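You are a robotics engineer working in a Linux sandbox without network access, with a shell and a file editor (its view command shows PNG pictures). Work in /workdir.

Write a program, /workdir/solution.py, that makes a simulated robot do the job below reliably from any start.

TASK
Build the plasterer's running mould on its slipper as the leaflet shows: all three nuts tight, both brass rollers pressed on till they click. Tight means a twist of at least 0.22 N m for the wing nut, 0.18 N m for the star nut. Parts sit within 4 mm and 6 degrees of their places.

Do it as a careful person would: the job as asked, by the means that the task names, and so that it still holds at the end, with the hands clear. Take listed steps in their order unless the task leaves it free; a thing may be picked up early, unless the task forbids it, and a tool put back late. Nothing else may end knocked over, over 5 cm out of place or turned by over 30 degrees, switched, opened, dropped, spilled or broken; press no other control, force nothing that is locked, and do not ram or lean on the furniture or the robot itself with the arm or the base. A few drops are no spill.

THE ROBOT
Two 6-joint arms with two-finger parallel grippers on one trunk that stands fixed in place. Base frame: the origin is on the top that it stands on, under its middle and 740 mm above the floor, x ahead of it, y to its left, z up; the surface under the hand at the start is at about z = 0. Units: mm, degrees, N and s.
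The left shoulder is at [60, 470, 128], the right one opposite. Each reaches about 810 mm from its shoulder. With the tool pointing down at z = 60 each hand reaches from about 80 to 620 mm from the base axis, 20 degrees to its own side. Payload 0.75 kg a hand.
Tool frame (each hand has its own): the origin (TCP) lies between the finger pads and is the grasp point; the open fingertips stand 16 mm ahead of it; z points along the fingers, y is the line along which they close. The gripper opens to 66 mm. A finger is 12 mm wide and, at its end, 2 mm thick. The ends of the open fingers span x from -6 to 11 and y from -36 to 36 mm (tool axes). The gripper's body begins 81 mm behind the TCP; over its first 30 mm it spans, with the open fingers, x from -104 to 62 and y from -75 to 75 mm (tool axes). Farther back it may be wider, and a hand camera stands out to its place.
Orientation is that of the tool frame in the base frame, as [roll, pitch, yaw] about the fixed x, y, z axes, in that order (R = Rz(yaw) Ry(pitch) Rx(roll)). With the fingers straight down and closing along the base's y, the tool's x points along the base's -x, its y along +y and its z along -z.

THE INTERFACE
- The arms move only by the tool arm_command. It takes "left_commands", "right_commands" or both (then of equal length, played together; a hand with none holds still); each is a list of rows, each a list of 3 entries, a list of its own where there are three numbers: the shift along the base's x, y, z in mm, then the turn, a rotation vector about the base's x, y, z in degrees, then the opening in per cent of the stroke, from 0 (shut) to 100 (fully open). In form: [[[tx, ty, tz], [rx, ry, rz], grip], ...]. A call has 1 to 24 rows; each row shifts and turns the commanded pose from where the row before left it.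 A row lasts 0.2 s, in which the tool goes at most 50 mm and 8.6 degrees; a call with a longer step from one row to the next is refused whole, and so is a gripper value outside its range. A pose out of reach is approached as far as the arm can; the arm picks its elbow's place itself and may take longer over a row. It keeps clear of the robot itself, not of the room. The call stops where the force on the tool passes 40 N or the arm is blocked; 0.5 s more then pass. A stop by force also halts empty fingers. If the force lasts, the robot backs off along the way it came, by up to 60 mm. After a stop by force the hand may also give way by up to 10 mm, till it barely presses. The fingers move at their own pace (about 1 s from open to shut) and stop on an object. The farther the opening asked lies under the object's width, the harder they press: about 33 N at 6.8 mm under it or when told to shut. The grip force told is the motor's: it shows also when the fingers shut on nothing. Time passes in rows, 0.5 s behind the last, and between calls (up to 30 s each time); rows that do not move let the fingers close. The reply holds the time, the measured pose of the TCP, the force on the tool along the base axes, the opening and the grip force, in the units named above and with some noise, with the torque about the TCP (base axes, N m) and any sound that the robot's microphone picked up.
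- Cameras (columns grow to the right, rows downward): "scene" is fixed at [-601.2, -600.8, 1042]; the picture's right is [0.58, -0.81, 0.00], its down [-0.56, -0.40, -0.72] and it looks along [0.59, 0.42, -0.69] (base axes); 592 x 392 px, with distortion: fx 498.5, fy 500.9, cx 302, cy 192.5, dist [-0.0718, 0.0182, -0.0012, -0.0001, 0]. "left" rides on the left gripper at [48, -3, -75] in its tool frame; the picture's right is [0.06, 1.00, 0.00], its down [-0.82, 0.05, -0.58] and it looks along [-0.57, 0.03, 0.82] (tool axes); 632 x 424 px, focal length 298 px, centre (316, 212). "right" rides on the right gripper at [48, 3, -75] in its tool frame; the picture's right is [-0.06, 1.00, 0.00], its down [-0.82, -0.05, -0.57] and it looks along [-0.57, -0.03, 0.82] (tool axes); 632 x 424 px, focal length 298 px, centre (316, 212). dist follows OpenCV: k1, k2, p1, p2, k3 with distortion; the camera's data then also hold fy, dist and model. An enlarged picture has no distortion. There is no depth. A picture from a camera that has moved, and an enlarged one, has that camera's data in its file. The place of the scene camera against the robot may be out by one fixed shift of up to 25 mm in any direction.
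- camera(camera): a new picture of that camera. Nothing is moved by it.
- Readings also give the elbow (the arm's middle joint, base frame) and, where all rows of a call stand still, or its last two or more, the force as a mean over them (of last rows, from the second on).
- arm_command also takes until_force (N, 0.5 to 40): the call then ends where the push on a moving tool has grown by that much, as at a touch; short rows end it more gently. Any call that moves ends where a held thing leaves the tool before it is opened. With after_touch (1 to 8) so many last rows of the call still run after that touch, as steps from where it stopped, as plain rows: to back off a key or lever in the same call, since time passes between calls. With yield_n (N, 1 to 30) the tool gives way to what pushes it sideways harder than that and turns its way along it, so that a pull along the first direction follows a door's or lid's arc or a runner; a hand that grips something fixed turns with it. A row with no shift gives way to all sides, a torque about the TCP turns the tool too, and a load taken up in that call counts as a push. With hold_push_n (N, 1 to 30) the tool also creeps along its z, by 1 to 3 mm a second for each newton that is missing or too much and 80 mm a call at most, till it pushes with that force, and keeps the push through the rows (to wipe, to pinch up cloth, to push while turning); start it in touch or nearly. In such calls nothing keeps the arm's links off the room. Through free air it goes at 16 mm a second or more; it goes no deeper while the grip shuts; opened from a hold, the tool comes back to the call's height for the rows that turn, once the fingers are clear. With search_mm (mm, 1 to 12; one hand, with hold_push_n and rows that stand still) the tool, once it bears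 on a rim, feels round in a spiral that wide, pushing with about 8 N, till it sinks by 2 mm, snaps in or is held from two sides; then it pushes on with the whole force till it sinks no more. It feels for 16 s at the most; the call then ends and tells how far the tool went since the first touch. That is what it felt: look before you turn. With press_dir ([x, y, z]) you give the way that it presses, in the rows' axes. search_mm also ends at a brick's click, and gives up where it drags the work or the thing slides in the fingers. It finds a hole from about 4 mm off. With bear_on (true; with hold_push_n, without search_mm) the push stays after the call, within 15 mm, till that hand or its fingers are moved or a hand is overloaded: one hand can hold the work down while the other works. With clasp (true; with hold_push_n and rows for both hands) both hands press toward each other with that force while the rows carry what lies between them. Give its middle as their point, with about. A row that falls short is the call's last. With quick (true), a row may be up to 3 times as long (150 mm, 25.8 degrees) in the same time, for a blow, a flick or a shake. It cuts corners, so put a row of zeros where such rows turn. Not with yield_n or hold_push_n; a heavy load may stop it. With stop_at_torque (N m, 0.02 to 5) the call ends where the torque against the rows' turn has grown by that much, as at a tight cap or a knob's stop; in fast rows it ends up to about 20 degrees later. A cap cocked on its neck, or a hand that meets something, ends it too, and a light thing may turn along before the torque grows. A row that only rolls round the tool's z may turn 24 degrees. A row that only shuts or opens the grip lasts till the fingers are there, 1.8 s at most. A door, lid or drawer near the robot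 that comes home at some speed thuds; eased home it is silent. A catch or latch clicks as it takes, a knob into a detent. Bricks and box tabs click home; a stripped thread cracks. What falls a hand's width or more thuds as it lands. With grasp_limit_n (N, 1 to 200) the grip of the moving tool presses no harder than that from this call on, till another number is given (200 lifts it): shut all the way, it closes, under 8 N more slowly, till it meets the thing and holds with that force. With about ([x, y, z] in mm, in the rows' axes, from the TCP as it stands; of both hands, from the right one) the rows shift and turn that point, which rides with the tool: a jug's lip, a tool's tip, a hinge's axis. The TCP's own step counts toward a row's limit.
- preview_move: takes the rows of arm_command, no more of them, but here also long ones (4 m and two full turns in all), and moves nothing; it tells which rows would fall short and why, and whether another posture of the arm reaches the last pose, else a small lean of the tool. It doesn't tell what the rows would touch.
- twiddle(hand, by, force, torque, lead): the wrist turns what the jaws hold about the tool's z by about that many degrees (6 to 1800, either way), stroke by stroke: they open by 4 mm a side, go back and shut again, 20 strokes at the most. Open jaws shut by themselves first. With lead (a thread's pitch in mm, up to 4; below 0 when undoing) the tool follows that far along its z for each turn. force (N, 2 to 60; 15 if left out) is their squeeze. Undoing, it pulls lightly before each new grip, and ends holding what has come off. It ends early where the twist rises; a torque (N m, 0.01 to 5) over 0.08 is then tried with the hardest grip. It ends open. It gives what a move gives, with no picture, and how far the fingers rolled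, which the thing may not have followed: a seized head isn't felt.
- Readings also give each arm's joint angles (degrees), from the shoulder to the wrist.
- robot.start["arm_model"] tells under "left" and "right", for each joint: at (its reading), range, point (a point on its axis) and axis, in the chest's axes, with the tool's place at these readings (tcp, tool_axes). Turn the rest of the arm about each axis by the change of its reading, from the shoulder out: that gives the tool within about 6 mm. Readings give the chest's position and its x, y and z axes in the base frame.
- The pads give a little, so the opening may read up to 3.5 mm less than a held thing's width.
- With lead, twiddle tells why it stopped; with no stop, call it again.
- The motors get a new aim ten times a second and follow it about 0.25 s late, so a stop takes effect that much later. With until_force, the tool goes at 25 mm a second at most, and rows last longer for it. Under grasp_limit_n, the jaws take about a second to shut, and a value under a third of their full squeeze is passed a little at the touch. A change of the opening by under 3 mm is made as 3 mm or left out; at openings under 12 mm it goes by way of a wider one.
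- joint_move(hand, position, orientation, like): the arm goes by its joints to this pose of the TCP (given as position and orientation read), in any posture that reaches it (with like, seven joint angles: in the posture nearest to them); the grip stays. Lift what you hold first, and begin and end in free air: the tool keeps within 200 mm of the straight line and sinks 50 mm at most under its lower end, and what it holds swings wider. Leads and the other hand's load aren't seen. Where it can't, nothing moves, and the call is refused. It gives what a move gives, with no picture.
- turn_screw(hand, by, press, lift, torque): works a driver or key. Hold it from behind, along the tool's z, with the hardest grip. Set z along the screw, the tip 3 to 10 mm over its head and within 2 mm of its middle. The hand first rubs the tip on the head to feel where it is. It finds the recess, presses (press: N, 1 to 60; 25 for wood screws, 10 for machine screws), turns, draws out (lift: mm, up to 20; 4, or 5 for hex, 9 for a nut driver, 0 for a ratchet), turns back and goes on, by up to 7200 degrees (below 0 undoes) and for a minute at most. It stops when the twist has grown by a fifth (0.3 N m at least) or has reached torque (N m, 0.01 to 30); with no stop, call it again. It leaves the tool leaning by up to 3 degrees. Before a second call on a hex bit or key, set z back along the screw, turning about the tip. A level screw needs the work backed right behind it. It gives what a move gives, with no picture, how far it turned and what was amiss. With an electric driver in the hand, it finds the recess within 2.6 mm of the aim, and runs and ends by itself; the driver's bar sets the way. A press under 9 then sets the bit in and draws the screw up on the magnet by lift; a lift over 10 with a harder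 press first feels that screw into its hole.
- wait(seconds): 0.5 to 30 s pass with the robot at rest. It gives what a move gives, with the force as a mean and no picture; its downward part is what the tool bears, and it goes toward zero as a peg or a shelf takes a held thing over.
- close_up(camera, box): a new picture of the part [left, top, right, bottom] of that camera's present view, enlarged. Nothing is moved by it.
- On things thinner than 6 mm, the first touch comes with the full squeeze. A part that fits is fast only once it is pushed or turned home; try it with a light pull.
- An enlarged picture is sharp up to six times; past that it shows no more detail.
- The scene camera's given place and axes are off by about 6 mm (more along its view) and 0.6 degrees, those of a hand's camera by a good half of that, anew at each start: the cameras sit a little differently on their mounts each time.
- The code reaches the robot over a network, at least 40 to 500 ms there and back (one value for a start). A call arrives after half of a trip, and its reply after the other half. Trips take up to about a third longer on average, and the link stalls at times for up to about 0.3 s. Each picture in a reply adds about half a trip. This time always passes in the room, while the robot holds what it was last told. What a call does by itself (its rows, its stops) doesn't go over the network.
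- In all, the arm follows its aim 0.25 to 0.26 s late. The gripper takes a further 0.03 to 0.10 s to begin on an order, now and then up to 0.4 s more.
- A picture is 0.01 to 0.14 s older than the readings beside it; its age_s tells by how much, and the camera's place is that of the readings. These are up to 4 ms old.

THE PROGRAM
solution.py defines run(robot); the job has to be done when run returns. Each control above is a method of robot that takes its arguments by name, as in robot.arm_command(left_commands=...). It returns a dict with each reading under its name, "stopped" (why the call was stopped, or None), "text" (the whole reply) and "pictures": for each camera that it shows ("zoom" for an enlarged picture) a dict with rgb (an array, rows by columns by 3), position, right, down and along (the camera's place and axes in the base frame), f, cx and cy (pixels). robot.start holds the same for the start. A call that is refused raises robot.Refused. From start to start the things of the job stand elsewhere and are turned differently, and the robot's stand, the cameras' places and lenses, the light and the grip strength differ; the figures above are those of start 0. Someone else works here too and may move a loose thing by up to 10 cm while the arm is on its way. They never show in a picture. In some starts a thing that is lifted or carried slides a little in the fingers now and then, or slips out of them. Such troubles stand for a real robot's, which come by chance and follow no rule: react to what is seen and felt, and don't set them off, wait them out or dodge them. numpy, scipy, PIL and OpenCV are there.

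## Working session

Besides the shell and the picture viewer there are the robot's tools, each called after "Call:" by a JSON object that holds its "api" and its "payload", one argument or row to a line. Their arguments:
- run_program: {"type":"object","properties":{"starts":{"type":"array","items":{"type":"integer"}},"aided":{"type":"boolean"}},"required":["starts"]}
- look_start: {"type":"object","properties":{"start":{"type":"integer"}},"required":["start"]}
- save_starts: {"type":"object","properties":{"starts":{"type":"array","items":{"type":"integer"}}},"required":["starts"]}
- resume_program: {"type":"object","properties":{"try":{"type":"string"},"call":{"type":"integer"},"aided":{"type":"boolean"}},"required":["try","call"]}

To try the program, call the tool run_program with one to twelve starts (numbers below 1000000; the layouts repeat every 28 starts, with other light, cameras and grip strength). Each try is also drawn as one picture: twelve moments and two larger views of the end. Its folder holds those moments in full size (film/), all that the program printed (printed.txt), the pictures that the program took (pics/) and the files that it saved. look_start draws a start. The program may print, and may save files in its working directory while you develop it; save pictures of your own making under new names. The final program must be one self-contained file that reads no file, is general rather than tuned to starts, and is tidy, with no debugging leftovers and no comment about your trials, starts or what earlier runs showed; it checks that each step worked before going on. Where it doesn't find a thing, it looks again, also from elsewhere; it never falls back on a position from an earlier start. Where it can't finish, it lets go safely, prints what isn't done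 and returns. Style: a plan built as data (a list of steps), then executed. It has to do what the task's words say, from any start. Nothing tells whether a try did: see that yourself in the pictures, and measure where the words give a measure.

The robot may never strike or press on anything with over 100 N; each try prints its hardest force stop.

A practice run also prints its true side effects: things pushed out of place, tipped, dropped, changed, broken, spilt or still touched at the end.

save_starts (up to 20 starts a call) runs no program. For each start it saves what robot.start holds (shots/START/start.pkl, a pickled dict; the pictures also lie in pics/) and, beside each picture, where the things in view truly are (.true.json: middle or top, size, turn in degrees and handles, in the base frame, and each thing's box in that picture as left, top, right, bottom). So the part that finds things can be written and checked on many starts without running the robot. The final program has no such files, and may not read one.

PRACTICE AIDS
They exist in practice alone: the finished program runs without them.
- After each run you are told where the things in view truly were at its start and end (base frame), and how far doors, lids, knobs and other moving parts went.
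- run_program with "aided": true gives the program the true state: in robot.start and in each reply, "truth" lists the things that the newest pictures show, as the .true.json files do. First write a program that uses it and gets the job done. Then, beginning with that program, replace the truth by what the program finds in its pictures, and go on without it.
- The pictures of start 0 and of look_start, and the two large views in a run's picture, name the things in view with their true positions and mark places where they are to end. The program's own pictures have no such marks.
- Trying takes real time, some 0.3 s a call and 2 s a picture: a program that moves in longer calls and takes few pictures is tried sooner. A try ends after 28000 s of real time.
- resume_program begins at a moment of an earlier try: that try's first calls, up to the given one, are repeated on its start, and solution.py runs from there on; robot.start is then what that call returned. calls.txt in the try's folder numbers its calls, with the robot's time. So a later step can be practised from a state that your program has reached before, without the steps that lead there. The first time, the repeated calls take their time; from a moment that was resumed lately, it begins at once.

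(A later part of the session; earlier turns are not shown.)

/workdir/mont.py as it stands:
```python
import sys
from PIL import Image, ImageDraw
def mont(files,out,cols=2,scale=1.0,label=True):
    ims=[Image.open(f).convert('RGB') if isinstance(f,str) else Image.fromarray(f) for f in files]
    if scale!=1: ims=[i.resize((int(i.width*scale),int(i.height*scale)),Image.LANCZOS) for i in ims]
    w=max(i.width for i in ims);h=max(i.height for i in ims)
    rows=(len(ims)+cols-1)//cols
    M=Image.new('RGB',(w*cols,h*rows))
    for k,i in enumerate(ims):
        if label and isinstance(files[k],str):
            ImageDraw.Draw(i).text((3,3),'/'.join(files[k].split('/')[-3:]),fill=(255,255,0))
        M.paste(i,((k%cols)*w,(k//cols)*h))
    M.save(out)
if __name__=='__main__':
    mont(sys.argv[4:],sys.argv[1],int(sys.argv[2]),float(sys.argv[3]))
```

Call:
{"api": "run_program", "payload": {
  "starts": [14,15,16,17,18,19,20,21,22,23,24,25]
}}

```text
start 14: the program ran to its end; ended at 1811 s after 1168 calls; force stops 0; side effects: none; picture: runs/038_start14/film.png
truly, at the start (base frame, mm): mould slipper middle [224.0, -37.0, 27.0], turned -92.0 degrees; mould stock middle [215.0, 195.0, 83.0], turned -90.0 degrees; zinc template middle [161.0, 314.0, 89.0], turned -90.0 degrees; mould brace middle [166.0, -291.0, 48.0], turned -58.0 degrees; thick washer middle [25.0, -293.0, 11.0], turned -97.0 degrees; mould brace middle [331.0, -213.0, 48.0], turned -87.0 degrees; thick washer middle [14.0, -340.0, 21.0], turned -83.0 degrees; wing nut middle [84.0, -251.0, 20.0], turned -71.0 degrees; guide roller middle [-8.0, 88.0, 9.0], turned -59.0 degrees; wing nut middle [75.0, -318.0, 20.0], turned -83.0 degrees; guide roller middle [17.0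, 175.0, 9.0], turned -85.0 degrees; star nut middle [71.0, 258.0, 15.0], turned -70.0 degrees; masking tape roll middle [510.0, 450.0, 18.0], turned -90.0 degrees; leaflet middle [489.0, -130.0, 133.0], turned -89.0 degrees
truly, at the end (base frame, mm): mould slipper middle [190.0, -2.0, 27.0], turned -84.0 degrees; mould stock middle [190.0, -2.0, 83.0], turned -85.0 degrees; zinc template middle [175.0, -5.0, 98.0], turned -85.0 degrees; mould brace middle [238.0, -64.0, 69.0], turned -85.0 degrees; thick washer middle [242.0, -105.0, 36.0], turned -110.0 degrees; mould brace middle [226.0, 67.0, 69.0], turned 95.0 degrees; thick washer middle [222.0, 108.0, 36.0], turned 179.0 degrees; wing nut middle [242.0, -104.0, 50.0], turned -48.0 degrees; guide roller middle [152.0, -122.0, 31.0], turned -67.0 degrees; wing nut middle [222.0, 108.0, 50.0], turned 157.0 degrees; guide roller middle [129.0, 107.0, 31.0], turned -80.0 degrees; star nut middle [202.0, -1.0, 164.0], turned -102.0 degrees; masking tape roll middle [510.0, 450.0, 18.0], turned -90.0 degrees; leaflet middle [489.0, -130.0, 133.0], turned -89.0 degrees
step 20 real 3405 sim 1811

start 15: the program ran to its end; ended at 1491 s after 1136 calls; force stops 0; side effects: none; picture: runs/038_start15/film.png
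truly, at the start (base frame, mm): mould slipper middle [193.0, -57.0, 27.0], turned -96.0 degrees; mould stock middle [215.0, 195.0, 83.0], turned -90.0 degrees; zinc template middle [161.0, 314.0, 89.0], turned -90.0 degrees; mould brace middle [190.0, -348.0, 48.0], turned -94.0 degrees; thick washer middle [11.0, -278.0, 15.0], turned -89.0 degrees; mould brace middle [300.0, -272.0, 48.0], turned -123.0 degrees; thick washer middle [13.0, -341.0, 21.0], turned -80.0 degrees; wing nut middle [65.0, -265.0, 20.0], turned -50.0 degrees; guide roller middle [27.0, 188.0, 9.0], turned -100.0 degrees; wing nut middle [81.0, -333.0, 20.0], turned -109.0 degrees; guide roller middle [72.0, 270.0, 9.0], turned -53.0 degrees; star nut middle [8.0, 275.0, 15.0], turned -59.0 degrees; masking tape roll middle [510.0, 450.0, 18.0], turned -90.0 degrees
truly, at the end (base frame, mm): mould slipper middle [204.0, -2.0, 27.0], turned -88.0 degrees; mould stock middle [203.0, -2.0, 83.0], turned -88.0 degrees; zinc template middle [188.0, -4.0, 98.0], turned -89.0 degrees; mould brace middle [248.0, -67.0, 69.0], turned -88.0 degrees; thick washer middle [249.0, -108.0, 36.0], turned -134.0 degrees; mould brace middle [244.0, 65.0, 69.0], turned 92.0 degrees; wing nut middle [242.0, 106.0, 50.0], turned -30.0 degrees; guide roller middle [158.0, -119.0, 31.0], turned -92.0 degrees; wing nut middle [249.0, -107.0, 50.0], turned 152.0 degrees; guide roller middle [150.0, 111.0, 31.0], turned -42.0 degrees; star nut middle [215.0, -2.0, 164.0], turned -9.0 degrees; masking tape roll middle [510.0, 450.0, 18.0], turned -90.0 degrees
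step 20 real 3152 sim 1491

start 16: the program ran to its end; ended at 1468 s after 1095 calls; force stops 0; side effects: none; picture: runs/038_start16/film.png
truly, at the start (base frame, mm): mould slipper middle [143.0, -62.0, 27.0], turned -90.0 degrees; mould stock middle [215.0, 195.0, 83.0], turned -90.0 degrees; zinc template middle [161.0, 314.0, 89.0], turned -90.0 degrees; mould brace middle [177.0, -341.0, 48.0], turned -71.0 degrees; thick washer middle [12.0, -260.0, 21.0], turned -90.0 degrees; mould brace middle [261.0, -276.0, 48.0], turned -97.0 degrees; thick washer middle [22.0, -308.0, 11.0], turned -99.0 degrees; wing nut middle [56.0, -255.0, 20.0], turned -91.0 degrees; guide roller middle [163.0, 128.0, 9.0], turned -81.0 degrees; wing nut middle [80.0, -346.0, 20.0], turned -91.0 degrees; guide roller middle [-20.0, 128.0, 9.0], turned -63.0 degrees; star nut middle [138.0, 253.0, 15.0], turned -95.0 degrees; masking tape roll middle [510.0, 450.0, 18.0], turned -90.0 degrees; leaflet middle [422.0, 58.0, 133.0], turned -97.0 degrees
truly, at the end (base frame, mm): mould slipper middle [186.0, -25.0, 27.0], turned -79.0 degrees; mould stock middle [186.0, -26.0, 83.0], turned -80.0 degrees; zinc template middle [172.0, -29.0, 98.0], turned -80.0 degrees; mould brace middle [239.0, -83.0, 70.0], turned -80.0 degrees; thick washer middle [247.0, -122.0, 36.0], turned -151.0 degrees; mould brace middle [216.0, 46.0, 69.0], turned 101.0 degrees; thick washer middle [207.0, 87.0, 36.0], turned -179.0 degrees; wing nut middle [208.0, 87.0, 50.0], turned -172.0 degrees; guide roller middle [116.0, 78.0, 31.0], turned -164.0 degrees; wing nut middle [247.0, -123.0, 50.0], turned 84.0 degrees; guide roller middle [158.0, -148.0, 31.0],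 turned -49.0 degrees; star nut middle [198.0, -24.0, 164.0], turned -26.0 degrees; masking tape roll middle [510.0, 450.0, 18.0], turned -90.0 degrees; leaflet middle [424.0, 58.0, 133.0], turned -97.0 degrees
step 20 real 3052 sim 1468

start 17: the program ran to its end; ended at 1291 s after 1078 calls; force stops 0; side effects: none; picture: runs/038_start17/film.png
truly, at the start (base frame, mm): mould slipper middle [169.0, 7.0, 27.0], turned -97.0 degrees; mould stock middle [215.0, 195.0, 83.0], turned -90.0 degrees; zinc template middle [161.0, 314.0, 89.0], turned -90.0 degrees; mould brace middle [182.0, -222.0, 48.0], turned -66.0 degrees; thick washer middle [12.0, -260.0, 21.0], turned -90.0 degrees; mould brace middle [261.0, -357.0, 48.0], turned -84.0 degrees; thick washer middle [12.0, -340.0, 21.0], turned -90.0 degrees; wing nut middle [54.0, -278.0, 20.0], turned -70.0 degrees; guide roller middle [49.0, 199.0, 9.0], turned -109.0 degrees; wing nut middle [82.0, -338.0, 20.0], turned -102.0 degrees; guide roller middle [-20.0, 191.0, 9.0], turned -107.0 degrees; star nut middle [157.0, 242.0, 15.0], turned -74.0 degrees; masking tape roll middle [510.0, 450.0, 18.0], turned -90.0 degrees; leaflet middle [443.0, 68.0, 133.0], turned -90.0 degrees
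truly, at the end (base frame, mm): mould slipper middle [188.0, -1.0, 27.0], turned -84.0 degrees; mould stock middle [187.0, -1.0, 83.0], turned -85.0 degrees; zinc template middle [173.0, -4.0, 98.0], turned -85.0 degrees; mould brace middle [237.0, -63.0, 69.0], turned -84.0 degrees; thick washer middle [240.0, -103.0, 36.0], turned -116.0 degrees; mould brace middle [223.0, 68.0, 69.0], turned 96.0 degrees; thick washer middle [217.0, 109.0, 36.0], turned 178.0 degrees; wing nut middle [218.0, 109.0, 50.0], turned -179.0 degrees; guide roller middle [125.0, 108.0, 31.0], turned -105.0 degrees; wing nut middle [241.0, -103.0, 50.0], turned 174.0 degrees; guide roller middle [150.0, -121.0, 31.0], turned -113.0 degrees; star nut middle [199.0, 0.0, 164.0], turned -61.0 degrees; masking tape roll middle [510.0, 450.0, 18.0], turned -90.0 degrees; leaflet middle [443.0, 68.0, 133.0], turned -90.0 degrees
fit roller (left): the roller isn't where it was
step 20 real 2703 sim 1291

start 18: the program ran to its end; ended at 1830 s after 1077 calls; force stops 1, the hardest at 43 N; side effects: none; picture: runs/038_start18/film.png
truly, at the start (base frame, mm): mould slipper middle [204.0, -21.0, 27.0], turned -119.0 degrees; mould stock middle [215.0, 195.0, 83.0], turned -90.0 degrees; zinc template middle [161.0, 314.0, 89.0], turned -90.0 degrees; mould brace middle [158.0, -298.0, 48.0], turned -94.0 degrees; thick washer middle [27.0, -273.0, 11.0], turned -99.0 degrees; mould brace middle [331.0, -287.0, 48.0], turned -108.0 degrees; thick washer middle [11.0, -323.0, 15.0], turned -85.0 degrees; wing nut middle [78.0, -275.0, 20.0], turned -85.0 degrees; guide roller middle [-36.0, 74.0, 9.0], turned -73.0 degrees; wing nut middle [58.0, -337.0,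 20.0], turned -108.0 degrees; guide roller middle [111.0, 233.0, 9.0], turned -60.0 degrees; star nut middle [29.0, 249.0, 15.0], turned -58.0 degrees; masking tape roll middle [510.0, 450.0, 18.0], turned -90.0 degrees; leaflet middle [468.0, 62.0, 133.0], turned -94.0 degrees
truly, at the end (base frame, mm): mould slipper middle [286.0, 29.0, 27.0], turned -19.0 degrees; mould stock middle [354.0, 152.0, 20.0], turned -53.0 degrees; zinc template middle [161.0, 314.0, 89.0], turned -90.0 degrees; mould brace middle [363.0, 47.0, 69.0], turned -19.0 degrees; thick washer middle [400.0, 35.0, 36.0], turned -138.0 degrees; mould brace middle [239.0, 91.0, 70.0], turned 161.0 degrees; thick washer middle [199.0, 104.0, 37.0], turned -28.0 degrees; wing nut middle [401.0, 34.0, 50.0], turned 19.0 degrees; guide roller middle [-36.0, 74.0, 9.0], turned -73.0 degrees; wing nut middle [347.0, 258.0, 12.0], turned 121.0 degrees; guide roller middle [111.0, 233.0, 9.0], turned -60.0 degrees; star nut middle [29.0, 249.0, 15.0], turned -58.0 degrees; masking tape roll middle [510.0, 450.0, 18.0], turned -90.0 degrees; leaflet middle [534.0, 62.0, 133.0], turned -90.0 degrees
fit brace (right): the brace slipped out of the fingers
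fit washer (right): the washer slipped out of the fingers
fit wing nut (left): the wing nut slipped out of the fingers
fit wing nut (left): the fingers missed the wing nut
fit wing nut (left): the left hand met something
fit wing nut (left): the left arm was held up on its way
fit wing nut (left): the wing nut slipped out of the fingers
fit wing nut (left): the wing nut isn't where it was
fit wing nut (left): the slipper isn't where it was
fit wing nut (left): the slipper isn't where it was
fit wing nut (left): the slipper can't be found
fit wing nut (left): the slipper isn't where it was
FAILED ('fit', 'wing nut', 'left')
step 10 real 3180 sim 1830

start 19: the program ran to its end; ended at 1662 s after 1162 calls; force stops 0; side effects: none; picture: runs/038_start19/film.png
truly, at the start (base frame, mm): mould slipper middle [180.0, -17.0, 27.0], turned -70.0 degrees; mould stock middle [215.0, 195.0, 83.0], turned -90.0 degrees; zinc template middle [161.0, 314.0, 89.0], turned -90.0 degrees; mould brace middle [164.0, -342.0, 48.0], turned -97.0 degrees; thick washer middle [11.0, -276.0, 16.0], turned -92.0 degrees; mould brace middle [303.0, -335.0, 48.0], turned -121.0 degrees; thick washer middle [15.0, -327.0, 17.0], turned -107.0 degrees; wing nut middle [58.0, -282.0, 20.0], turned -91.0 degrees; guide roller middle [6.0, 178.0, 9.0], turned -77.0 degrees; wing nut middle [67.0, -348.0, 20.0], turned -141.0 degrees; guide roller middle [30.0, 225.0, 9.0], turned -110.0 degrees; star nut middle [77.0, 282.0, 15.0], turned -118.0 degrees; masking tape roll middle [510.0, 450.0, 18.0], turned -90.0 degrees
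truly, at the end (base frame, mm): mould slipper middle [195.0, -4.0, 27.0], turned -90.0 degrees; mould stock middle [194.0, -4.0, 83.0], turned -91.0 degrees; zinc template middle [179.0, -6.0, 98.0], turned -91.0 degrees; mould brace middle [237.0, 61.0, 69.0], turned 90.0 degrees; mould brace middle [236.0, -71.0, 69.0], turned -90.0 degrees; thick washer middle [235.0, -112.0, 36.0], turned -166.0 degrees; wing nut middle [236.0, -111.0, 50.0], turned -112.0 degrees; guide roller middle [144.0, -119.0, 31.0], turned -79.0 degrees; wing nut middle [237.0, 102.0, 50.0], turned 87.0 degrees; star nut middle [206.0, -5.0, 164.0], turned -53.0 degrees; masking tape roll middle [510.0, 450.0, 18.0], turned -90.0 degrees
step 20 real 3335 sim 1662

start 20: the program ran to its end; ended at 1513 s after 1568 calls; force stops 0; side effects: none; picture: runs/038_start20/film.png
truly, at the start (base frame, mm): mould slipper middle [160.0, -72.0, 27.0], turned -78.0 degrees; mould stock middle [215.0, 195.0, 83.0], turned -90.0 degrees; zinc template middle [161.0, 314.0, 89.0], turned -90.0 degrees; mould brace middle [171.0, -313.0, 48.0], turned -61.0 degrees; thick washer middle [15.0, -274.0, 16.0], turned -84.0 degrees; mould brace middle [249.0, -304.0, 48.0], turned -82.0 degrees; thick washer middle [12.0, -340.0, 21.0], turned -90.0 degrees; wing nut middle [75.0, -266.0, 20.0], turned -80.0 degrees; guide roller middle [58.0, 217.0, 9.0], turned -105.0 degrees; wing nut middle [61.0, -325.0, 20.0], turned -78.0 degrees; guide roller middle [40.0, 161.0, 9.0], turned -89.0 degrees; star nut middle [67.0, 268.0, 15.0], turned -78.0 degrees; masking tape roll middle [510.0, 450.0, 18.0], turned -90.0 degrees; leaflet middle [438.0, -91.0, 133.0], turned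 -79.0 degrees
truly, at the end (base frame, mm): mould slipper middle [196.0, 0.0, 27.0], turned -89.0 degrees; mould stock middle [196.0, 0.0, 83.0], turned -89.0 degrees; zinc template middle [181.0, -3.0, 98.0], turned -89.0 degrees; mould brace middle [240.0, -65.0, 69.0], turned -89.0 degrees; thick washer middle [241.0, -106.0, 36.0], turned -161.0 degrees; mould brace middle [237.0, 68.0, 69.0], turned 91.0 degrees; wing nut middle [236.0, 108.0, 50.0], turned -43.0 degrees; guide roller middle [144.0, 114.0, 31.0], turned -120.0 degrees; wing nut middle [241.0, -105.0, 50.0], turned 124.0 degrees; guide roller middle [149.0, -116.0, 31.0], turned -97.0 degrees; star nut middle [208.0, 0.0, 164.0], turned -83.0 degrees; masking tape roll middle [510.0, 450.0, 18.0], turned -90.0 degrees; leaflet middle [438.0, -91.0, 133.0], turned -79.0 degrees
fit wing nut (right): the wing nut isn't where it was
step 20 real 3215 sim 1513

start 21: the program ran to its end; ended at 1287 s after 1095 calls; force stops 0; side effects: none; picture: runs/038_start21/film.png
truly, at the start (base frame, mm): mould slipper middle [198.0, -44.0, 27.0], turned -73.0 degrees; mould stock middle [215.0, 195.0, 83.0], turned -90.0 degrees; zinc template middle [161.0, 314.0, 89.0], turned -90.0 degrees; mould brace middle [179.0, -336.0, 48.0], turned -115.0 degrees; thick washer middle [14.0, -276.0, 16.0], turned -89.0 degrees; mould brace middle [300.0, -285.0, 48.0], turned -97.0 degrees; thick washer middle [12.0, -340.0, 21.0], turned -90.0 degrees; wing nut middle [69.0, -247.0, 20.0], turned -70.0 degrees; guide roller middle [39.0, 88.0, 9.0], turned -101.0 degrees; wing nut middle [60.0, -339.0, 20.0], turned -119.0 degrees; guide roller middle [11.0, 226.0, 9.0],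 turned -124.0 degrees; star nut middle [48.0, 281.0, 15.0], turned -126.0 degrees; masking tape roll middle [510.0, 450.0, 18.0], turned -90.0 degrees
truly, at the end (base frame, mm): mould slipper middle [192.0, -9.0, 27.0], turned -91.0 degrees; mould stock middle [192.0, -9.0, 83.0], turned -91.0 degrees; zinc template middle [177.0, -11.0, 98.0], turned -91.0 degrees; mould brace middle [235.0, 57.0, 69.0], turned 89.0 degrees; thick washer middle [233.0, -116.0, 36.0], turned 169.0 degrees; mould brace middle [233.0, -76.0, 69.0], turned -91.0 degrees; wing nut middle [233.0, -116.0, 50.0], turned -149.0 degrees; guide roller middle [141.0, -123.0, 31.0], turned -111.0 degrees; wing nut middle [236.0, 97.0, 50.0], turned 109.0 degrees; guide roller middle [144.0, 107.0, 31.0], turned -119.0 degrees; star nut middle [204.0, -9.0, 164.0], turned -147.0 degrees; masking tape roll middle [510.0, 450.0, 18.0], turned -90.0 degrees; leaflet middle [420.0, 23.0, 133.0], turned -90.0 degrees
step 20 real 2721 sim 1287

start 22: the program ran to its end; ended at 2081 s after 1971 calls; force stops 0; side effects: none; picture: runs/038_start22/film.png
truly, at the start (base frame, mm): mould slipper middle [222.0, -22.0, 27.0], turned -105.0 degrees; mould stock middle [215.0, 195.0, 83.0], turned -90.0 degrees; zinc template middle [161.0, 314.0, 89.0], turned -90.0 degrees; mould brace middle [172.0, -356.0, 48.0], turned -78.0 degrees; thick washer middle [12.0, -260.0, 21.0], turned -90.0 degrees; mould brace middle [295.0, -297.0, 48.0], turned -90.0 degrees; thick washer middle [12.0, -340.0, 21.0], turned -90.0 degrees; wing nut middle [56.0, -282.0, 20.0], turned -52.0 degrees; guide roller middle [1.0, 116.0, 9.0], turned -128.0 degrees; wing nut middle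 [73.0, -340.0, 20.0], turned -105.0 degrees; guide roller middle [112.0, 261.0, 9.0], turned -96.0 degrees; star nut middle [-19.0, 213.0, 15.0], turned -128.0 degrees; masking tape roll middle [510.0, 450.0, 18.0], turned -90.0 degrees; leaflet middle [473.0, -88.0, 133.0], turned -95.0 degrees
truly, at the end (base frame, mm): mould slipper middle [190.0, -2.0, 27.0], turned -86.0 degrees; mould stock middle [190.0, -2.0, 83.0], turned -87.0 degrees; zinc template middle [175.0, -4.0, 98.0], turned -87.0 degrees; mould brace middle [236.0, -65.0, 69.0], turned -86.0 degrees; thick washer middle [239.0, -106.0, 36.0], turned -84.0 degrees; mould brace middle [228.0, 66.0, 69.0], turned 95.0 degrees; wing nut middle [224.0, 108.0, 50.0], turned 118.0 degrees; guide roller middle [148.0, -120.0, 31.0], turned -137.0 degrees; wing nut middle [240.0, -105.0, 50.0], turned -178.0 degrees; guide roller middle [132.0, 109.0, 31.0], turned -152.0 degrees; star nut middle [202.0, -1.0, 164.0], turned -153.0 degrees; masking tape roll middle [510.0, 450.0, 18.0], turned -90.0 degrees; leaflet middle [473.0, -88.0, 133.0], turned -95.0 degrees
step 20 real 4157 sim 2081

start 23: the program ran to its end; ended at 1520 s after 1293 calls; force stops 0; side effects: none; picture: runs/038_start23/film.png
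truly, at the start (base frame, mm): mould slipper middle [190.0, 3.0, 27.0], turned -73.0 degrees; mould stock middle [215.0, 195.0, 83.0], turned -90.0 degrees; zinc template middle [161.0, 314.0, 89.0], turned -90.0 degrees; mould brace middle [123.0, -278.0, 48.0], turned -84.0 degrees; thick washer middle [12.0, -260.0, 21.0], turned -90.0 degrees; mould brace middle [272.0, -342.0, 48.0], turned -82.0 degrees; thick washer middle [12.0, -340.0, 21.0], turned -90.0 degrees; wing nut middle [56.0, -274.0, 20.0], turned -73.0 degrees; wing nut middle [51.0, -340.0, 20.0], turned -107.0 degrees; guide roller middle [111.0, 247.0, 9.0], turned -99.0 degrees; star nut middle [49.0, 312.0, 15.0], turned -91.0 degrees; masking tape roll middle [510.0, 450.0, 18.0], turned -90.0 degrees
truly, at the end (base frame, mm): mould slipper middle [201.0, -5.0, 27.0], turned -95.0 degrees; mould stock middle [201.0, -5.0, 83.0], turned -95.0 degrees; zinc template middle [186.0, -6.0, 98.0], turned -95.0 degrees; mould brace middle [237.0, -75.0, 69.0], turned -95.0 degrees; thick washer middle [233.0, -115.0, 36.0], turned -143.0 degrees; mould brace middle [248.0, 57.0, 69.0], turned 86.0 degrees; wing nut middle [234.0, -115.0, 50.0], turned 132.0 degrees; guide roller middle [142.0, -116.0, 31.0], turned -125.0 degrees; wing nut middle [251.0, 98.0, 50.0], turned 164.0 degrees; guide roller middle [160.0, 113.0, 31.0], turned -110.0 degrees; star nut middle [213.0, -6.0, 164.0], turned 31.0 degrees; masking tape roll middle [510.0, 450.0, 18.0], turned -90.0 degrees
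fit brace (left): the brace slipped out of the fingers
fit star nut (left): the star nut isn't where it was
step 20 real 3203 sim 1520

start 24: the program ran to its end; ended at 1511 s after 1085 calls; force stops 0; side effects: none; picture: runs/038_start24/film.png
truly, at the start (base frame, mm): mould slipper middle [158.0, -5.0, 27.0], turned -80.0 degrees; mould stock middle [215.0, 195.0, 83.0], turned -90.0 degrees; zinc template middle [161.0, 314.0, 89.0], turned -90.0 degrees; mould brace middle [175.0, -281.0, 48.0], turned -72.0 degrees; thick washer middle [12.0, -260.0, 21.0], turned -90.0 degrees; mould brace middle [253.0, -237.0, 48.0], turned -71.0 degrees; thick washer middle [21.0, -321.0, 11.0], turned -85.0 degrees; wing nut middle [61.0, -261.0, 20.0], turned -87.0 degrees; guide roller middle [115.0, 267.0, 9.0], turned -123.0 degrees; wing nut middle [82.0, -320.0, 20.0], turned -94.0 degrees; guide roller middle [-29.0, 269.0, 9.0], turned -124.0 degrees; star nut middle [63.0, 201.0, 15.0], turned -91.0 degrees; masking tape roll middle [510.0, 450.0, 18.0], turned -90.0 degrees
truly, at the end (base frame, mm): mould slipper middle [195.0, -2.0, 27.0], turned -90.0 degrees; mould stock middle [195.0, -2.0, 83.0], turned -91.0 degrees; zinc template middle [180.0, -3.0, 98.0], turned -91.0 degrees; mould brace middle [237.0, -68.0, 69.0], turned -90.0 degrees; thick washer middle [238.0, -109.0, 36.0], turned -123.0 degrees; mould brace middle [238.0, 63.0, 69.0], turned 90.0 degrees; thick washer middle [237.0, 105.0, 36.0], turned -171.0 degrees; wing nut middle [236.0, 105.0, 50.0], turned 163.0 degrees; guide roller middle [144.0, 112.0, 31.0], turned -175.0 degrees; wing nut middle [238.0, -109.0, 50.0], turned 178.0 degrees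; guide roller middle [146.0, -118.0, 31.0], turned -98.0 degrees; star nut middle [207.0, -2.0, 164.0], turned -91.0 degrees; masking tape roll middle [510.0, 450.0, 18.0], turned -90.0 degrees
step 20 real 2980 sim 1511

start 25: the program ran to its end; ended at 1504 s after 1470 calls; force stops 0; side effects: none; picture: runs/038_start25/film.png
truly, at the start (base frame, mm): mould slipper middle [168.0, -57.0, 27.0], turned -96.0 degrees; mould stock middle [215.0, 195.0, 83.0], turned -90.0 degrees; zinc template middle [161.0, 314.0, 89.0], turned -90.0 degrees; mould brace middle [148.0, -270.0, 48.0], turned -53.0 degrees; thick washer middle [25.0, -294.0, 11.0], turned -85.0 degrees; mould brace middle [243.0, -324.0, 48.0], turned -98.0 degrees; thick washer middle [12.0, -340.0, 21.0], turned -90.0 degrees; wing nut middle [66.0, -279.0, 20.0], turned -71.0 degrees; guide roller middle [42.0, 184.0, 9.0], turned -70.0 degrees; wing nut middle [67.0, -345.0, 20.0], turned -104.0 degrees; guide roller middle [126.0, 140.0, 9.0], turned -74.0 degrees; star nut middle [38.0, 277.0, 15.0], turned -101.0 degrees; masking tape roll middle [510.0, 450.0, 18.0], turned -90.0 degrees; leaflet middle [420.0, -91.0, 133.0], turned -98.0 degrees
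truly, at the end (base frame, mm): mould slipper middle [193.0, -9.0, 27.0], turned -92.0 degrees; mould stock middle [192.0, -9.0, 83.0], turned -92.0 degrees; zinc template middle [177.0, -11.0, 98.0], turned -92.0 degrees; mould brace middle [233.0, -76.0, 69.0], turned -93.0 degrees; thick washer middle [231.0, -117.0, 36.0], turned 158.0 degrees; mould brace middle [236.0, 55.0, 69.0], turned 89.0 degrees; thick washer middle [237.0, 97.0, 36.0], turned -137.0 degrees; wing nut middle [238.0, 96.0, 50.0], turned -60.0 degrees; guide roller middle [139.0, -123.0, 31.0], turned -78.0 degrees; wing nut middle [232.0, -117.0, 50.0], turned -106.0 degrees; guide roller middle [146.0, 107.0, 31.0], turned -46.0 degrees; star nut middle [204.0, -10.0, 164.0], turned -29.0 degrees; masking tape roll middle [510.0, 450.0, 18.0], turned -90.0 degrees; leaflet middle [420.0, -91.0, 133.0], turned -98.0 degrees
step 20 real 3148 sim 1504
```

```bash
cd /workdir && cp -r src old/src_038 && cat ev2.sh && ./ev2.sh 038_start18 | cut -c1-210 | tail -130
```

```text
#!/bin/bash
# ev2.sh RUN [from to]: main events
grep -h "STEP\|TROUBLE\|shift\|move \|drag\|DROPPED\|FOUND\|LOST\|REACH\|seated\|stopped: [a-zA-Z]*[^e] " runs/$1/log.txt | awk -F'[][ ]' -v a=${2:-0} -v b=${3:-99999} '$2>=a && $2<=b' | sed 's/array//g; s/\(\.[0-9]\)[0-9]*/\1/g; s/  */ /g; s/\[ /[/g; s/np.float64//g' | cut -c1-${W:-170}
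[0 0s] STEP 0 survey things left real 4
[6 12s] FOUND slipper [217.7 -20.5 0. 0. 0. -31.2]
[6 12s] FOUND tray [40.7 -294.2 -0. -0. -0. -2.1]
[6 12s] FOUND brace [159.0 -296.3 0. -0. -0. -6.0]
[7 12s] FOUND washer [28.2 -270.2 8. 0. 0. -73.3]
[7 12s] FOUND washer [10.6 -319.8 13.3 -28.3 -2.2 -0.1]
[7 12s] FOUND wing nut [79.1 -273.2 8. 0.0 0. -176.8]
[7 12s] FOUND wing nut [56.3 -334.3 8. -0.0 -0. 160.8 ]
[12 54s] FOUND leaflet [479.3 53.5 -0. 0.0 0. -6.1]
[12 54s] FOUND stock [227.1 192.5 22.0 -0.0 0.0 -0.8]
[12 54s] FOUND star nut [42.3 250.8 -0. 0. 0. -126.7]
[13 54s] FOUND template [189.0 313.4 13.9 -0.2 0.1 -1.0]
[13 54s] FOUND roller [122.2 233.2 -0. -0. -0. -174.0]
[16 70s] FOUND brace [334.8 -292.8 -0. 0. -0. -18.7]
[38 108s] FOUND roller [-35.1 75.9 -0. 0. -0. 84.2]
[38 108s] STEP 1 centre slipper left real 397
[60 138s] STEP 2 hand_over brace left real 440
[60 138s] shift right brace [198.0 70.9 22. ] cost 2.8 [0. 27.4 64.0 123.6 -123.6 7.5] 29.8
[116 204s] STEP 3 fit stock left real 537
[116 204s] move stock cost 2.4 [17.1 0. 116.5 0. 180. 0. ] 32
[145 243s] seated stock [-0.0 0.0 -0.0 -0.0 -0.1 0.0]
[145 243s] STEP 4 fit brace right real 593
[145 243s] move brace cost 2.4 [0. 24.8 64.8 -123.6 123.6 7.5] 29.8
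[159 265s] arm_command {} stopped: stopped in row 4 (right hand): the held thing left the tool; the commanded pose is now the measured one 
[159 265s] TROUBLE the brace slipped out of the fingers
[159 265s] LOST brace [161.9 -296.3 29.4 0.0 -0.4 -4.3]
[165 275s] FOUND brace [161.1 -293.1 -0. 0. -0. -4.6]
[169 293s] move brace cost 2.4 [0. 24.8 64.8 -123.6 123.6 7.5] 29.8
[201 331s] seated brace [0.5 0.2 1.1 -0.3 0.1 0.0]
[201 331s] STEP 5 fit brace left real 711
[201 331s] move brace cost 2.5 [0. 24.8 64.8 -123.6 123.6 7.5] 29.8
[237 377s] seated brace [-0.3 -0.2 0.2 0.2 -0.1 0.3]
[237 377s] STEP 6 fit washer right real 778
[260 380s] move washer cost 3.7 [0.9 1.0 17.8 151.2 70.5 -32.1] 35.7
[277 409s] arm_command {} stopped: stopped in row 5 (right hand): the held thing left the tool; the commanded pose is now the measured one 
[277 409s] TROUBLE the washer slipped out of the fingers
[277 409s] LOST washer [93.3 -222.8 68.2 -1.4 -5.3 -99.8]
[285 422s] FOUND washer [53.9 -258.9 8. -0. 0. 44.5]
[295 434s] move washer cost 3.2 [0.3 -0.5 17.7 -145.5 84.0 25.6] 35.5
[331 475s] seated washer [0.2 0.0 0.7 0.0 -0.1 0.1 ]
[331 475s] STEP 7 fit washer left real 918
[363 475s] shift right washer [249.3 -5.5 146.5] cost 5.5 [3.4 -1.2 18.9 -163.0 28.7 52.9] 30.5
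[393 521s] move washer cost 2.8 [3.6 -1.3 17.1 -30.5 -173.3 -1.0] 35.6
[424 564s] seated washer [0.1 0.2 1.2 0.2 -0.0 0.0]
[424 564s] STEP 8 fit wing nut right real 1073
[433 567s] move wing nut cost 3.1 [-2.6 4.5 17.5 150.0 -86.6 15.7] 28.9
[465 608s] seated wing nut [0.0 -0.0 -0.2 -0.2 -0.1 0.4]
[465 608s] STEP 9 tighten wing nut right real 1136
[575 788s] arm_command {'stop_at_torque': 0.1} stopped: stopped in row 13 (right hand): the torque grew by the amount asked; the commanded pose is now the measured one 
[601 814s] STEP 10 fit wing nut left real 1576
[659 834s] shift right wing nut [249.3 -2.4 146.4] cost 3.3 [-3.8 -6.6 16.5 -140.6 -81.1 -35.0] 33.2
[676 861s] arm_command {} stopped: stopped in row 8 (right hand): the held thing left the tool; the commanded pose is now the measured one 
[676 861s] TROUBLE the wing nut slipped out of the fingers
[676 861s] LOST wing nut [125.9 -187.7 88.7 -3.0 -2.3 132.4]
[683 870s] FOUND wing nut [107.0 -234.5 5.1 33.3 33.9 85.4]
[687 894s] shift right wing nut [249.9 -2.4 146.4] cost 4.1 [0. 1.1 17.9 114.9 114.9 -22.8] 29.0
[715 937s] move wing nut cost 2.5 [-0.5 3.1 17.5 -137.8 115.7 0. ] 28.6
[730 963s] TROUBLE the fingers missed the wing nut
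[730 963s] LOST wing nut [249.6 -1.1 146.4 -0.3 -0.1 -119.7]
[740 973s] FOUND wing nut [251.9 -1.2 143.5 0.5 2.2 -125.0]
[745 1041s] move wing nut cost 2.6 [1.2 -2.0 18.0 88.2 152.8 -3.0] 28.8
[761 1071s] arm_command {} stopped: stopped in row 12 (left hand): the force on the tool passed its limit at 43 N (the readings are from after the stop); the commanded po
[761 1071s] TROUBLE the left hand met something
[764 1076s] TROUBLE the left arm was held up on its way
[767 1083s] arm_command {} stopped: stopped in row 11 (left hand): the held thing left the tool; the commanded pose is now the measured one 
[767 1083s] TROUBLE the wing nut slipped out of the fingers
[767 1083s] LOST wing nut [334.3 277.9 27.4 -0.1 -0.7 38.0]
[781 1146s] FOUND wing nut [257.4 200.2 33.5 140.8 21.9 -98.3]
[785 1178s] shift left wing nut [277.2 281.5 7.9] cost 2.8 [-8.5 0. 9.0 100. -0. 149.6] 55.3
[790 1203s] TROUBLE the wing nut isn't where it was
[790 1203s] LOST wing nut [257.4 199.6 32.7 141.7 20.1 -95.4]
[798 1214s] FOUND wing nut [257.8 200.3 33.5 141.3 21.5 -95.4]
[802 1246s] shift left wing nut [277.2 281.5 7.9] cost 2.7 [-10.9 0. 16.3 0. 75. 0. ] 55.1
[828 1287s] move wing nut cost 6.7 [-6.4 0. 24.8 0. 127.5 0. ] 54.8
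[846 1311s] TROUBLE the slipper isn't where it was
[846 1311s] LOST slipper [207.3 -2.0 0.0 -0.0 0.0 0.1]
[857 1332s] FOUND slipper [237.8 136.0 0. -0. -0. -19.1]
[861 1339s] TROUBLE the slipper isn't where it was
[861 1339s] LOST slipper [237.8 136.0 0. -0. -0. -19.1]
[916 1446s] LOST wing nut [320. 320. 0. 0. 0. -140.8]
[921 1456s] LOST leaflet [472.5 63.9 0.0 -0.0 0.0 -4.5]
[961 1549s] TROUBLE the slipper can't be found
[987 1614s] FOUND slipper [391.6 81.3 -0. 0.0 -0. -19. ]
[995 1654s] FOUND wing nut [322.0 320.7 -3.7 -1.9 0.1 39.5]
[999 1678s] move wing nut cost 2.4 [1.0 -2.9 17.5 103.2 147.4 -0. ] 28.8
[1019 1703s] TROUBLE the slipper isn't where it was
[1019 1703s] LOST slipper [392.9 81.2 -0.0 0.0 -0.0 -19.0]
[1058 1793s] FOUND leaflet [536.7 65.1 0. 0.0 0. 0.4]
[1075 1823s] LOST wing nut [350. 260. 0. -0. -0. 30.3]
```

View /workdir/runs/038_start18/film.png

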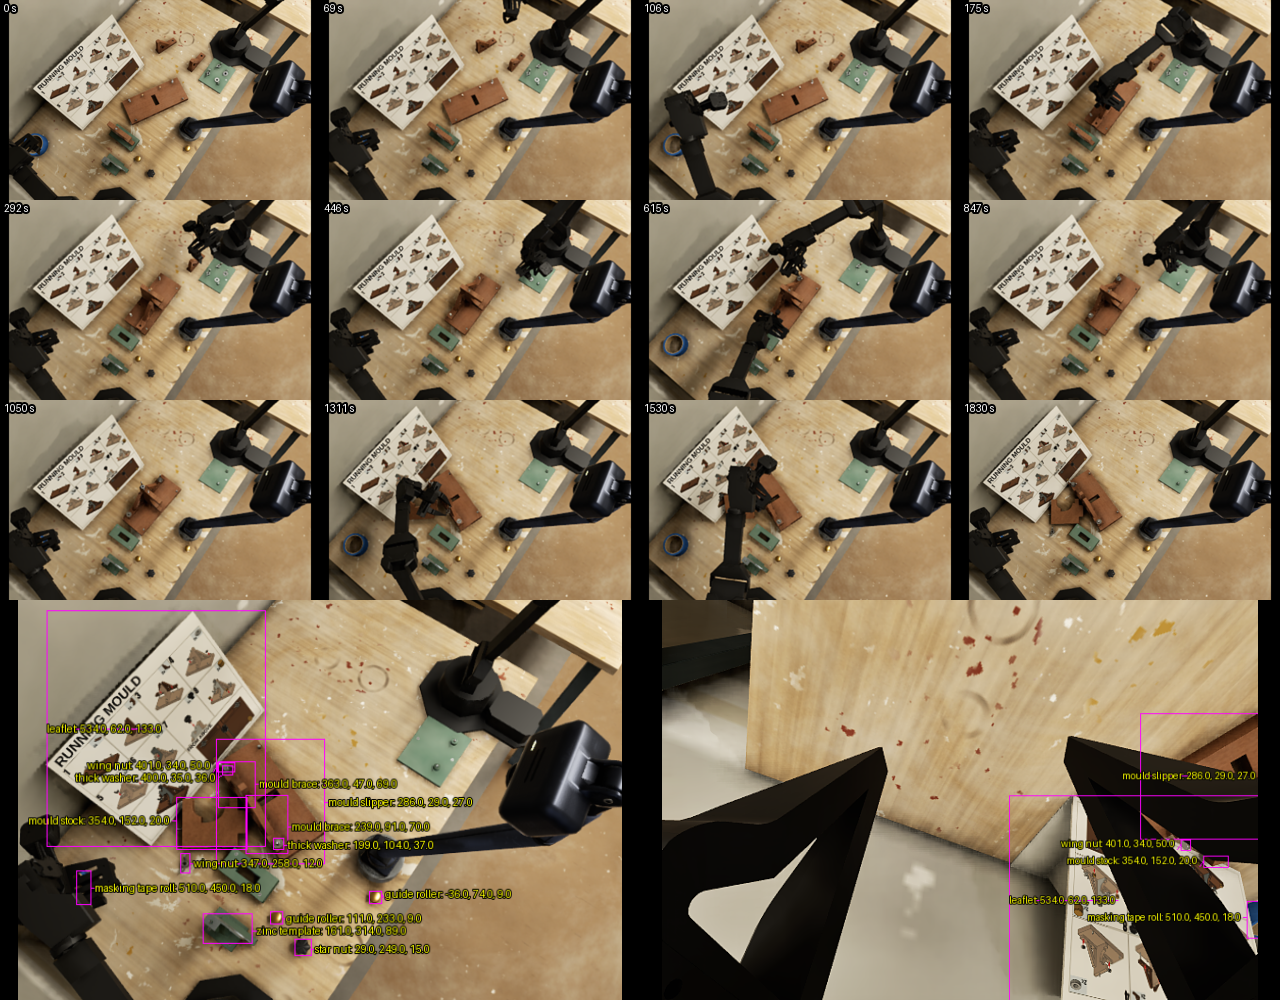

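```bash
cd /workdir && cat lg.sh; awk -F'[][ ]' '$2>=700 && $2<=768' runs/038_start18/log.txt | sed 's/array//g; s/  */ /g; s/\[ /[/g' | grep -v "spot " | cut -c1-200 | head -90; ls runs/038_start18/ov | awk -F_ '$1>=700 && $1<=770' | tr '\n' ' '
```

```text
#!/bin/bash
# lg.sh run [all]: the log without the good fits
python3 - "$@" <<'P'
import sys,re
import numpy as np
for l in open('/workdir/runs/%s/log.txt'%sys.argv[1]):
    m=re.match(r'\[(\d+).*fit \d+ (\w+) (.*) q ([\d.]+) n (\d+) step \[(.*?)\] sd \[(.*?)\]',l)
    if m and len(sys.argv)<3:
        st=np.array(m[6].split(),float);sd=np.array(m[7].split(),float)
        if float(m[4])>=.7 and (np.abs(st)<2.5*sd+.15).all(): continue
    print(re.sub(r' +',' ',l.rstrip())[:200])
P
[701 920s] fit 701 right wing nut q 0.86 n 109 step [0.05 0.32 0.01 0.18 0.35 -1.11] sd [0.45 1.58 1.48 1.2 1.2 6.29]
[702 920s] fit 702 right wing nut q 0.86 n 156 step [-0.06 0.02 0.12 -0.03 -0.04 -0.1 ] sd [0.23 1.47 1.34 0.44 0.52 0.24]
[702 920s] in hand wing nut True 13.9 [-0.14 -0.13 0.32 -0.75 -0.13 -0.99]
[705 927s] fit 705 right brace q 0.83 n 78 step [0.63 -0.67 0.72 -0.03 -0. 0.06] sd [1.17 1.15 1.26 0.23 0.24 0.26]
[705 927s] fit 705 right stock q 0.96 n 84 step [-0.44 0.46 -0.92 0.07 -0.07 -0.08] sd [0.55 0.46 1.03 0.16 0.17 0.18]
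[705 927s] fit 705 right brace q 0.77 n 34 step [-0.49 -0.11 -1.15 0. -0.08 -0.01] sd [0.44 0.31 1.01 0.15 0.14 0.13]
[705 927s] fit 705 right slipper q 0.99 n 189 step [-0.05 -0.02 0.04 -0.02 0.05 -0.01] sd [0.47 0.27 0.91 0.11 0.12 0.11]
[705 927s] fit 705 right wing nut q 0.89 n 114 step [0.01 -0.07 -0.01 0.06 0. 0.02] sd [0.19 1.45 1.32 0.29 0.35 0.15]
[706 927s] fit 706 right stock q 0.92 n 111 step [-0.29 0.02 -0.3 -0.01 -0.05 0.01] sd [0.47 0.23 0.86 0.1 0.09 0.1 ]
[706 927s] fit 706 right brace q 0.84 n 61 step [-0.01 0.01 0.17 -0. 0.05 0.01] sd [0.36 0.47 0.96 0.1 0.12 0.11]
[706 927s] fit 706 right brace q 0.52 n 8 step [-0.39 -0.26 -1.39 0.02 0.02 -0.01] sd [0.38 0.26 0.96 0.12 0.11 0.11]
[706 927s] fit 706 right wing nut q 0.88 n 158 step [-0. 0.14 0.19 -0.06 0.06 0.09] sd [0.19 1.45 1.32 0.29 0.35 0.15]
[706 927s] fit 706 right slipper q 0.99 n 208 step [0.02 -0.04 0.2 -0. 0.05 -0.02] sd [0.44 0.22 0.87 0.09 0.09 0.08]
[708 930s] fit 708 right stock q 0.86 n 118 step [-0.31 0.11 -0.34 0.01 -0.03 0.01] sd [0.5 0.3 0.81 0.09 0.09 0.1 ]
[708 930s] fit 708 right brace q 0.80 n 56 step [-0.04 -0.02 0.17 -0.04 0.02 0.01] sd [0.38 0.48 0.92 0.09 0.11 0.1 ]
[708 930s] fit 708 right brace q 0.44 n 11 step [-0.36 -0.21 -1.44 0. 0.03 -0.01] sd [0.38 0.27 0.91 0.12 0.11 0.11]
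[708 930s] fit 708 right wing nut q 0.88 n 157 step [-0.02 0.18 0.22 -0.03 -0.08 0.13] sd [0.19 1.45 1.32 0.29 0.35 0.15]
[708 930s] fit 708 right slipper q 1.00 n 194 step [-0. 0.02 -0.06 0.01 0.03 -0.01] sd [0.44 0.24 0.83 0.09 0.09 0.08]
[710 933s] aligned 0 [0.01 -0.45 3.51 -0.03 0.1 -0.14]
[711 934s] lower [-0.41 -0.46 0.04 -0.12 0.37 -0.15]
[714 937s] fit 714 right slipper q 0.98 n 192 step [0.16 0.04 -0. -0.01 0.01 -0.02] sd [0.63 0.52 0.98 0.12 0.12 0.11]
[714 937s] fit 714 right stock q 0.89 n 115 step [-0.12 -0.01 -0.42 0. 0.03 0.02] sd [0.47 0.33 0.94 0.1 0.1 0.11]
[714 937s] fit 714 right brace q 0.82 n 65 step [-0.02 -0.02 -0. 0.03 0.02 0.01] sd [0.37 0.49 1.06 0.1 0.12 0.11]
[714 937s] fit 714 right brace q 0.59 n 17 step [-0.39 -0.18 -1.05 0.02 -0.04 -0. ] sd [0.38 0.28 1.06 0.13 0.12 0.11]
[714 937s] fit 714 right wing nut q 0.92 n 124 step [-0.64 -2.68 -2.02 0.03 0.01 0.1 ] sd [1.03 1.68 1.95 0.14 0.13 2. ]
[715 937s] fit 715 right wing nut q 0.78 n 172 step [0.03 -1.3 -1.92 0.01 -0. -0.03] sd [0.19 1.39 1.94 0.13 0.13 0.25]
[715 937s] fit 715 right wing nut q 0.77 n 204 step [-0.02 0.58 0.24 0.06 -0.05 0.09] sd [3.01 3.31 1.97 0.33 0.33 4.01]
[715 937s] move wing nut cost 2.5969846953922477 [-0.55 3.1 17.5 -137.89 115.7 0. ] 28.677234312799158
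[720 953s] fit 720 left brace q 0.80 n 108 step [0.1 0.17 0.11 -0.01 0.04 0.06] sd [1.2 1.18 1.41 0.24 0.24 0.25]
[720 953s] fit 720 left stock q 0.70 n 123 step [0.17 0.41 -0.68 0.08 0.03 0.06] sd [0.31 0.35 1.19 0.18 0.16 0.17]
[720 953s] fit 720 left brace q 0.80 n 102 step [-0.32 -0.24 0.53 -0.01 -0.02 -0.06] sd [0.43 0.42 1.25 0.14 0.17 0.15]
[720 953s] fit 720 left slipper q 0.95 n 101 step [-0.03 -0.35 -0.14 -0.12 0.03 -0.02] sd [0.22 0.21 1.06 0.1 0.13 0.1 ]
[720 953s] fit 720 left wing nut q 0.89 n 113 step [-0.39 0.14 -0.16 -0.07 -0.09 0.03] sd [0.36 0.93 2.28 0.32 0.25 0.2 ]
[721 953s] fit 721 left wing nut q 0.84 n 167 step [0.05 -0.49 0.95 -0.04 -0.11 0. ] sd [0.3 0.87 2.26 0.3 0.23 0.17]
[727 960s] fit 727 left wing nut q 0.88 n 169 step [-0.06 -0.71 0.87 -0.01 -0.09 -0.03] sd [0.41 0.88 1.8 0.3 0.21 0.16]
[729 962s] off [0.13 0.06 -2.16 0.05 0.04 0.14] False
[730 963s] TROUBLE the fingers missed the wing nut
[730 963s] LOST wing nut [249.62 -1.16 146.49 -0.34 -0.13 -119.77]
[737 973s] fit 737 left slipper q 0.32 n 87 step [-0.32 1.15 -1.09 0.17 0.02 -0.06] sd [1.53 1.64 1.67 0.22 0.22 0.22]
[737 973s] fit 737 left tray q 0.96 n 71 step [-0.23 -4.09 -0.48 -0.18 -0.04 0.05] sd [2.18 2.25 2.26 0.22 0.22 0.22]
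[737 973s] fit 737 left leaflet q 0.99 n 191 step [1.26 -2.41 2.84 -0.15 -0.38 -0.2 ] sd [1. 1.11 1.33 0.12 0.17 0.14]
[737 973s] fit 737 left stock q 0.40 n 88 step [0.5 0.63 0.44 -0.05 0.08 -0.05] sd [0.41 0.94 1.46 0.13 0.11 0.13]
[737 973s] fit 737 left brace q 0.11 n 100 step [-0.64 -0.05 -0.11 0.02 -0.05 -0.07] sd [0.54 0.83 1.68 0.13 0.13 0.14]
[737 973s] fit 737 left roller q 0.76 n 42 step [-0.5 0.91 0.21 0.02 -0.07 0.05] sd [2.38 3.6 6.67 0.12 0.12 0.57]
[738 973s] fit 738 left tray q 0.83 n 168 step [-1.14 -4.83 -4.6 0.1 0.01 0.14] sd [0.6 1.68 1.39 0.11 0.11 0.09]
[739 973s] fit 739 left roller q 0.90 n 132 step [-0.79 1.06 -1.66 0. -0. -0.02] sd [2.37 3.56 6.65 0.11 0.11 0.57]
[740 973s] fit 740 left slipper q 0.05 n 202 step [0.1 -0.07 -0.16 -0. 0. -0.01] sd [0.37 0.82 1.4 0.11 0.1 0.12]
[740 973s] fit 740 left leaflet q 0.99 n 240 step [-0.67 0. 1.21 -0.2 -0.05 0.14] sd [0.57 0.5 0.82 0.1 0.11 0.09]
[740 973s] fit 740 left stock q 0.12 n 110 step [0.58 0.08 -0.31 -0. 0.09 -0.05] sd [0.35 0.84 1.39 0.11 0.1 0.12]
[740 973s] fit 740 left brace q 0.11 n 98 step [-0.39 -0.06 0.11 -0. -0.05 -0.04] sd [0.48 0.72 1.61 0.12 0.12 0.13]
[740 973s] FOUND wing nut [251.99 -1.29 143.57 0.58 2.27 -125.03]
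[744 1041s] fit 744 right brace q 0.30 n 94 step [-2.34 1.32 -0.46 0.15 0.25 -0.03] sd [1.2 1.15 1.44 0.24 0.23 0.24]
[744 1041s] fit 744 right stock q 0.28 n 157 step [0.58 5.86 0.86 0.58 -0.03 -0.05] sd [1.15 1.15 1.3 0.22 0.22 0.23]
[744 1041s] fit 744 right slipper q 0.29 n 136 step [0.76 2.7 1.23 0.38 -0.08 -0.05] sd [1.2 1.2 1.32 0.22 0.22 0.23]
[744 1041s] fit 744 right brace q 0.42 n 19 step [-0.39 0.9 -0.27 0.06 0.03 -0.06] sd [1.24 1.25 1.47 0.23 0.23 0.23]
[745 1041s] fit 745 right wing nut q 0.71 n 184 step [0.88 -2.03 3.62 0.85 -1.19 0.59] sd [2.5 2.73 4.34 0.79 0.69 0.5 ]
[745 1041s] fit 745 right wing nut q 0.80 n 169 step [0.83 -1.77 2.75 0.72 -3.5 1.41] sd [4.71 4.85 5.91 5.06 5.05 5.02]
[745 1041s] move wing nut cost 2.681498397386238 [1.2 -2.09 18.03 88.25 152.86 -3.08] 28.88345108780793
[750 1057s] fit 750 left slipper q 0.26 n 176 step [-0.04 1.35 0.09 0.15 0.03 -0.23] sd [1.22 1.19 1.28 0.24 0.23 0.24]
[750 1057s] fit 750 left brace q 0.43 n 68 step [-1.97 0.7 0.02 0.06 0.15 -0.19] sd [1.18 1.17 1.38 0.25 0.25 0.24]
[750 1057s] fit 750 left brace q 0.48 n 113 step [-4.51 -0.18 0.69 0.04 0.53 -0.29] sd [1.18 1.17 1.38 0.24 0.25 0.24]
[750 1057s] fit 750 left stock q 0.23 n 72 step [0.16 -1.2 -0.09 -0.19 -0.02 -0.05] sd [1.18 1.14 1.26 0.24 0.24 0.24]
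[750 1057s] fit 750 left wing nut q 0.91 n 121 step [1.94 -2.26 -0.21 0.05 0.31 -0.08] sd [1.1 1.33 2.44 0.44 0.48 0.35]
[751 1057s] fit 751 left wing nut q 0.84 n 161 step [0.26 -0.56 -1.36 0.13 0.11 -0.07] sd [0.58 0.89 2.27 0.4 0.37 0.23]
[754 1062s] fit 754 left wing nut q 0.82 n 158 step [0.67 -0.41 -0.96 0.06 0.12 -0.02] sd [0.62 0.91 1.84 0.37 0.3 0.19]
[756 1064s] off [0.24 -0.06 -1.97 -0.07 0.03 -0.05] False
[759 1066s] fit 759 left wing nut q 0.88 n 103 step [-0.43 -0.7 0.58 1.48 0.06 0.53] sd [0.74 1.07 1.75 1.16 1.06 6.32]
[760 1066s] fit 760 left wing nut q 0.88 n 138 step [-0.27 0.15 0.41 0.16 0.05 -0.07] sd [0.55 0.91 1.65 0.54 0.48 0.31]
[760 1066s] in hand wing nut True 17.3 [0.59 0.86 2.32 0.75 -1.5 0.4 ]
[761 1071s] arm_command {} stopped: stopped in row 12 (left hand): the force on the tool passed its limit at 43 N (the readings are from after the stop); the commanded pose is now the measured one 
[761 1071s] TROUBLE the left hand met something
[764 1076s] arm_command {} stopped: None heard: thud
[764 1076s] TROUBLE the left arm was held up on its way
[767 1083s] arm_command {} stopped: stopped in row 11 (left hand): the held thing left the tool; the commanded pose is now the measured one 
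[767 1083s] TROUBLE the wing nut slipped out of the fingers
[767 1083s] LOST wing nut [334.38 277.97 27.4 -0.1 -0.77 38.02]
0701_right.jpg 0702_right.jpg 0705_right.jpg 0706_right.jpg 0708_right.jpg 0714_right.jpg 0715_right.jpg 0720_left.jpg 0721_left.jpg 0727_left.jpg 0737_left.jpg 0738_left.jpg 0739_left.jpg 0740_left.jpg 0744_right.jpg 0745_right.jpg 0750_left.jpg 0751_left.jpg 0754_left.jpg 0759_left.jpg 0760_left.jpg 
```

```bash
cd /workdir && python3 mont.py v/a.png 3 0.67 runs/038_start18/ov/{0708_right,0714_right,0715_right,0721_left,0727_left,0740_left,0745_right,0754_left,0760_left}.jpg; grep -n "^7[23][0-9]\b" runs/038_start18/calls.txt | cut -c1-200 | head -20
```

```text
720:720 953.3 s camera
721:721 954.3 s close_up
722:722 955.7 s arm_command
723:723 956.5 s arm_command
724:724 957.5 s arm_command
725:725 958.4 s arm_command
726:726 959.7 s arm_command
727:727 959.9 s close_up
728:728 961.2 s arm_command
729:729 962.1 s arm_command
730:730 963.2 s arm_command
731:731 964.1 s arm_command
732:732 965.2 s arm_command
733:733 966.7 s arm_command
734:734 968.1 s arm_command
735:735 971.9 s arm_command
736:736 973.0 s arm_command
737:737 973.3 s camera
738:738 979.4 s close_up
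739:739 995.9 s close_up
```

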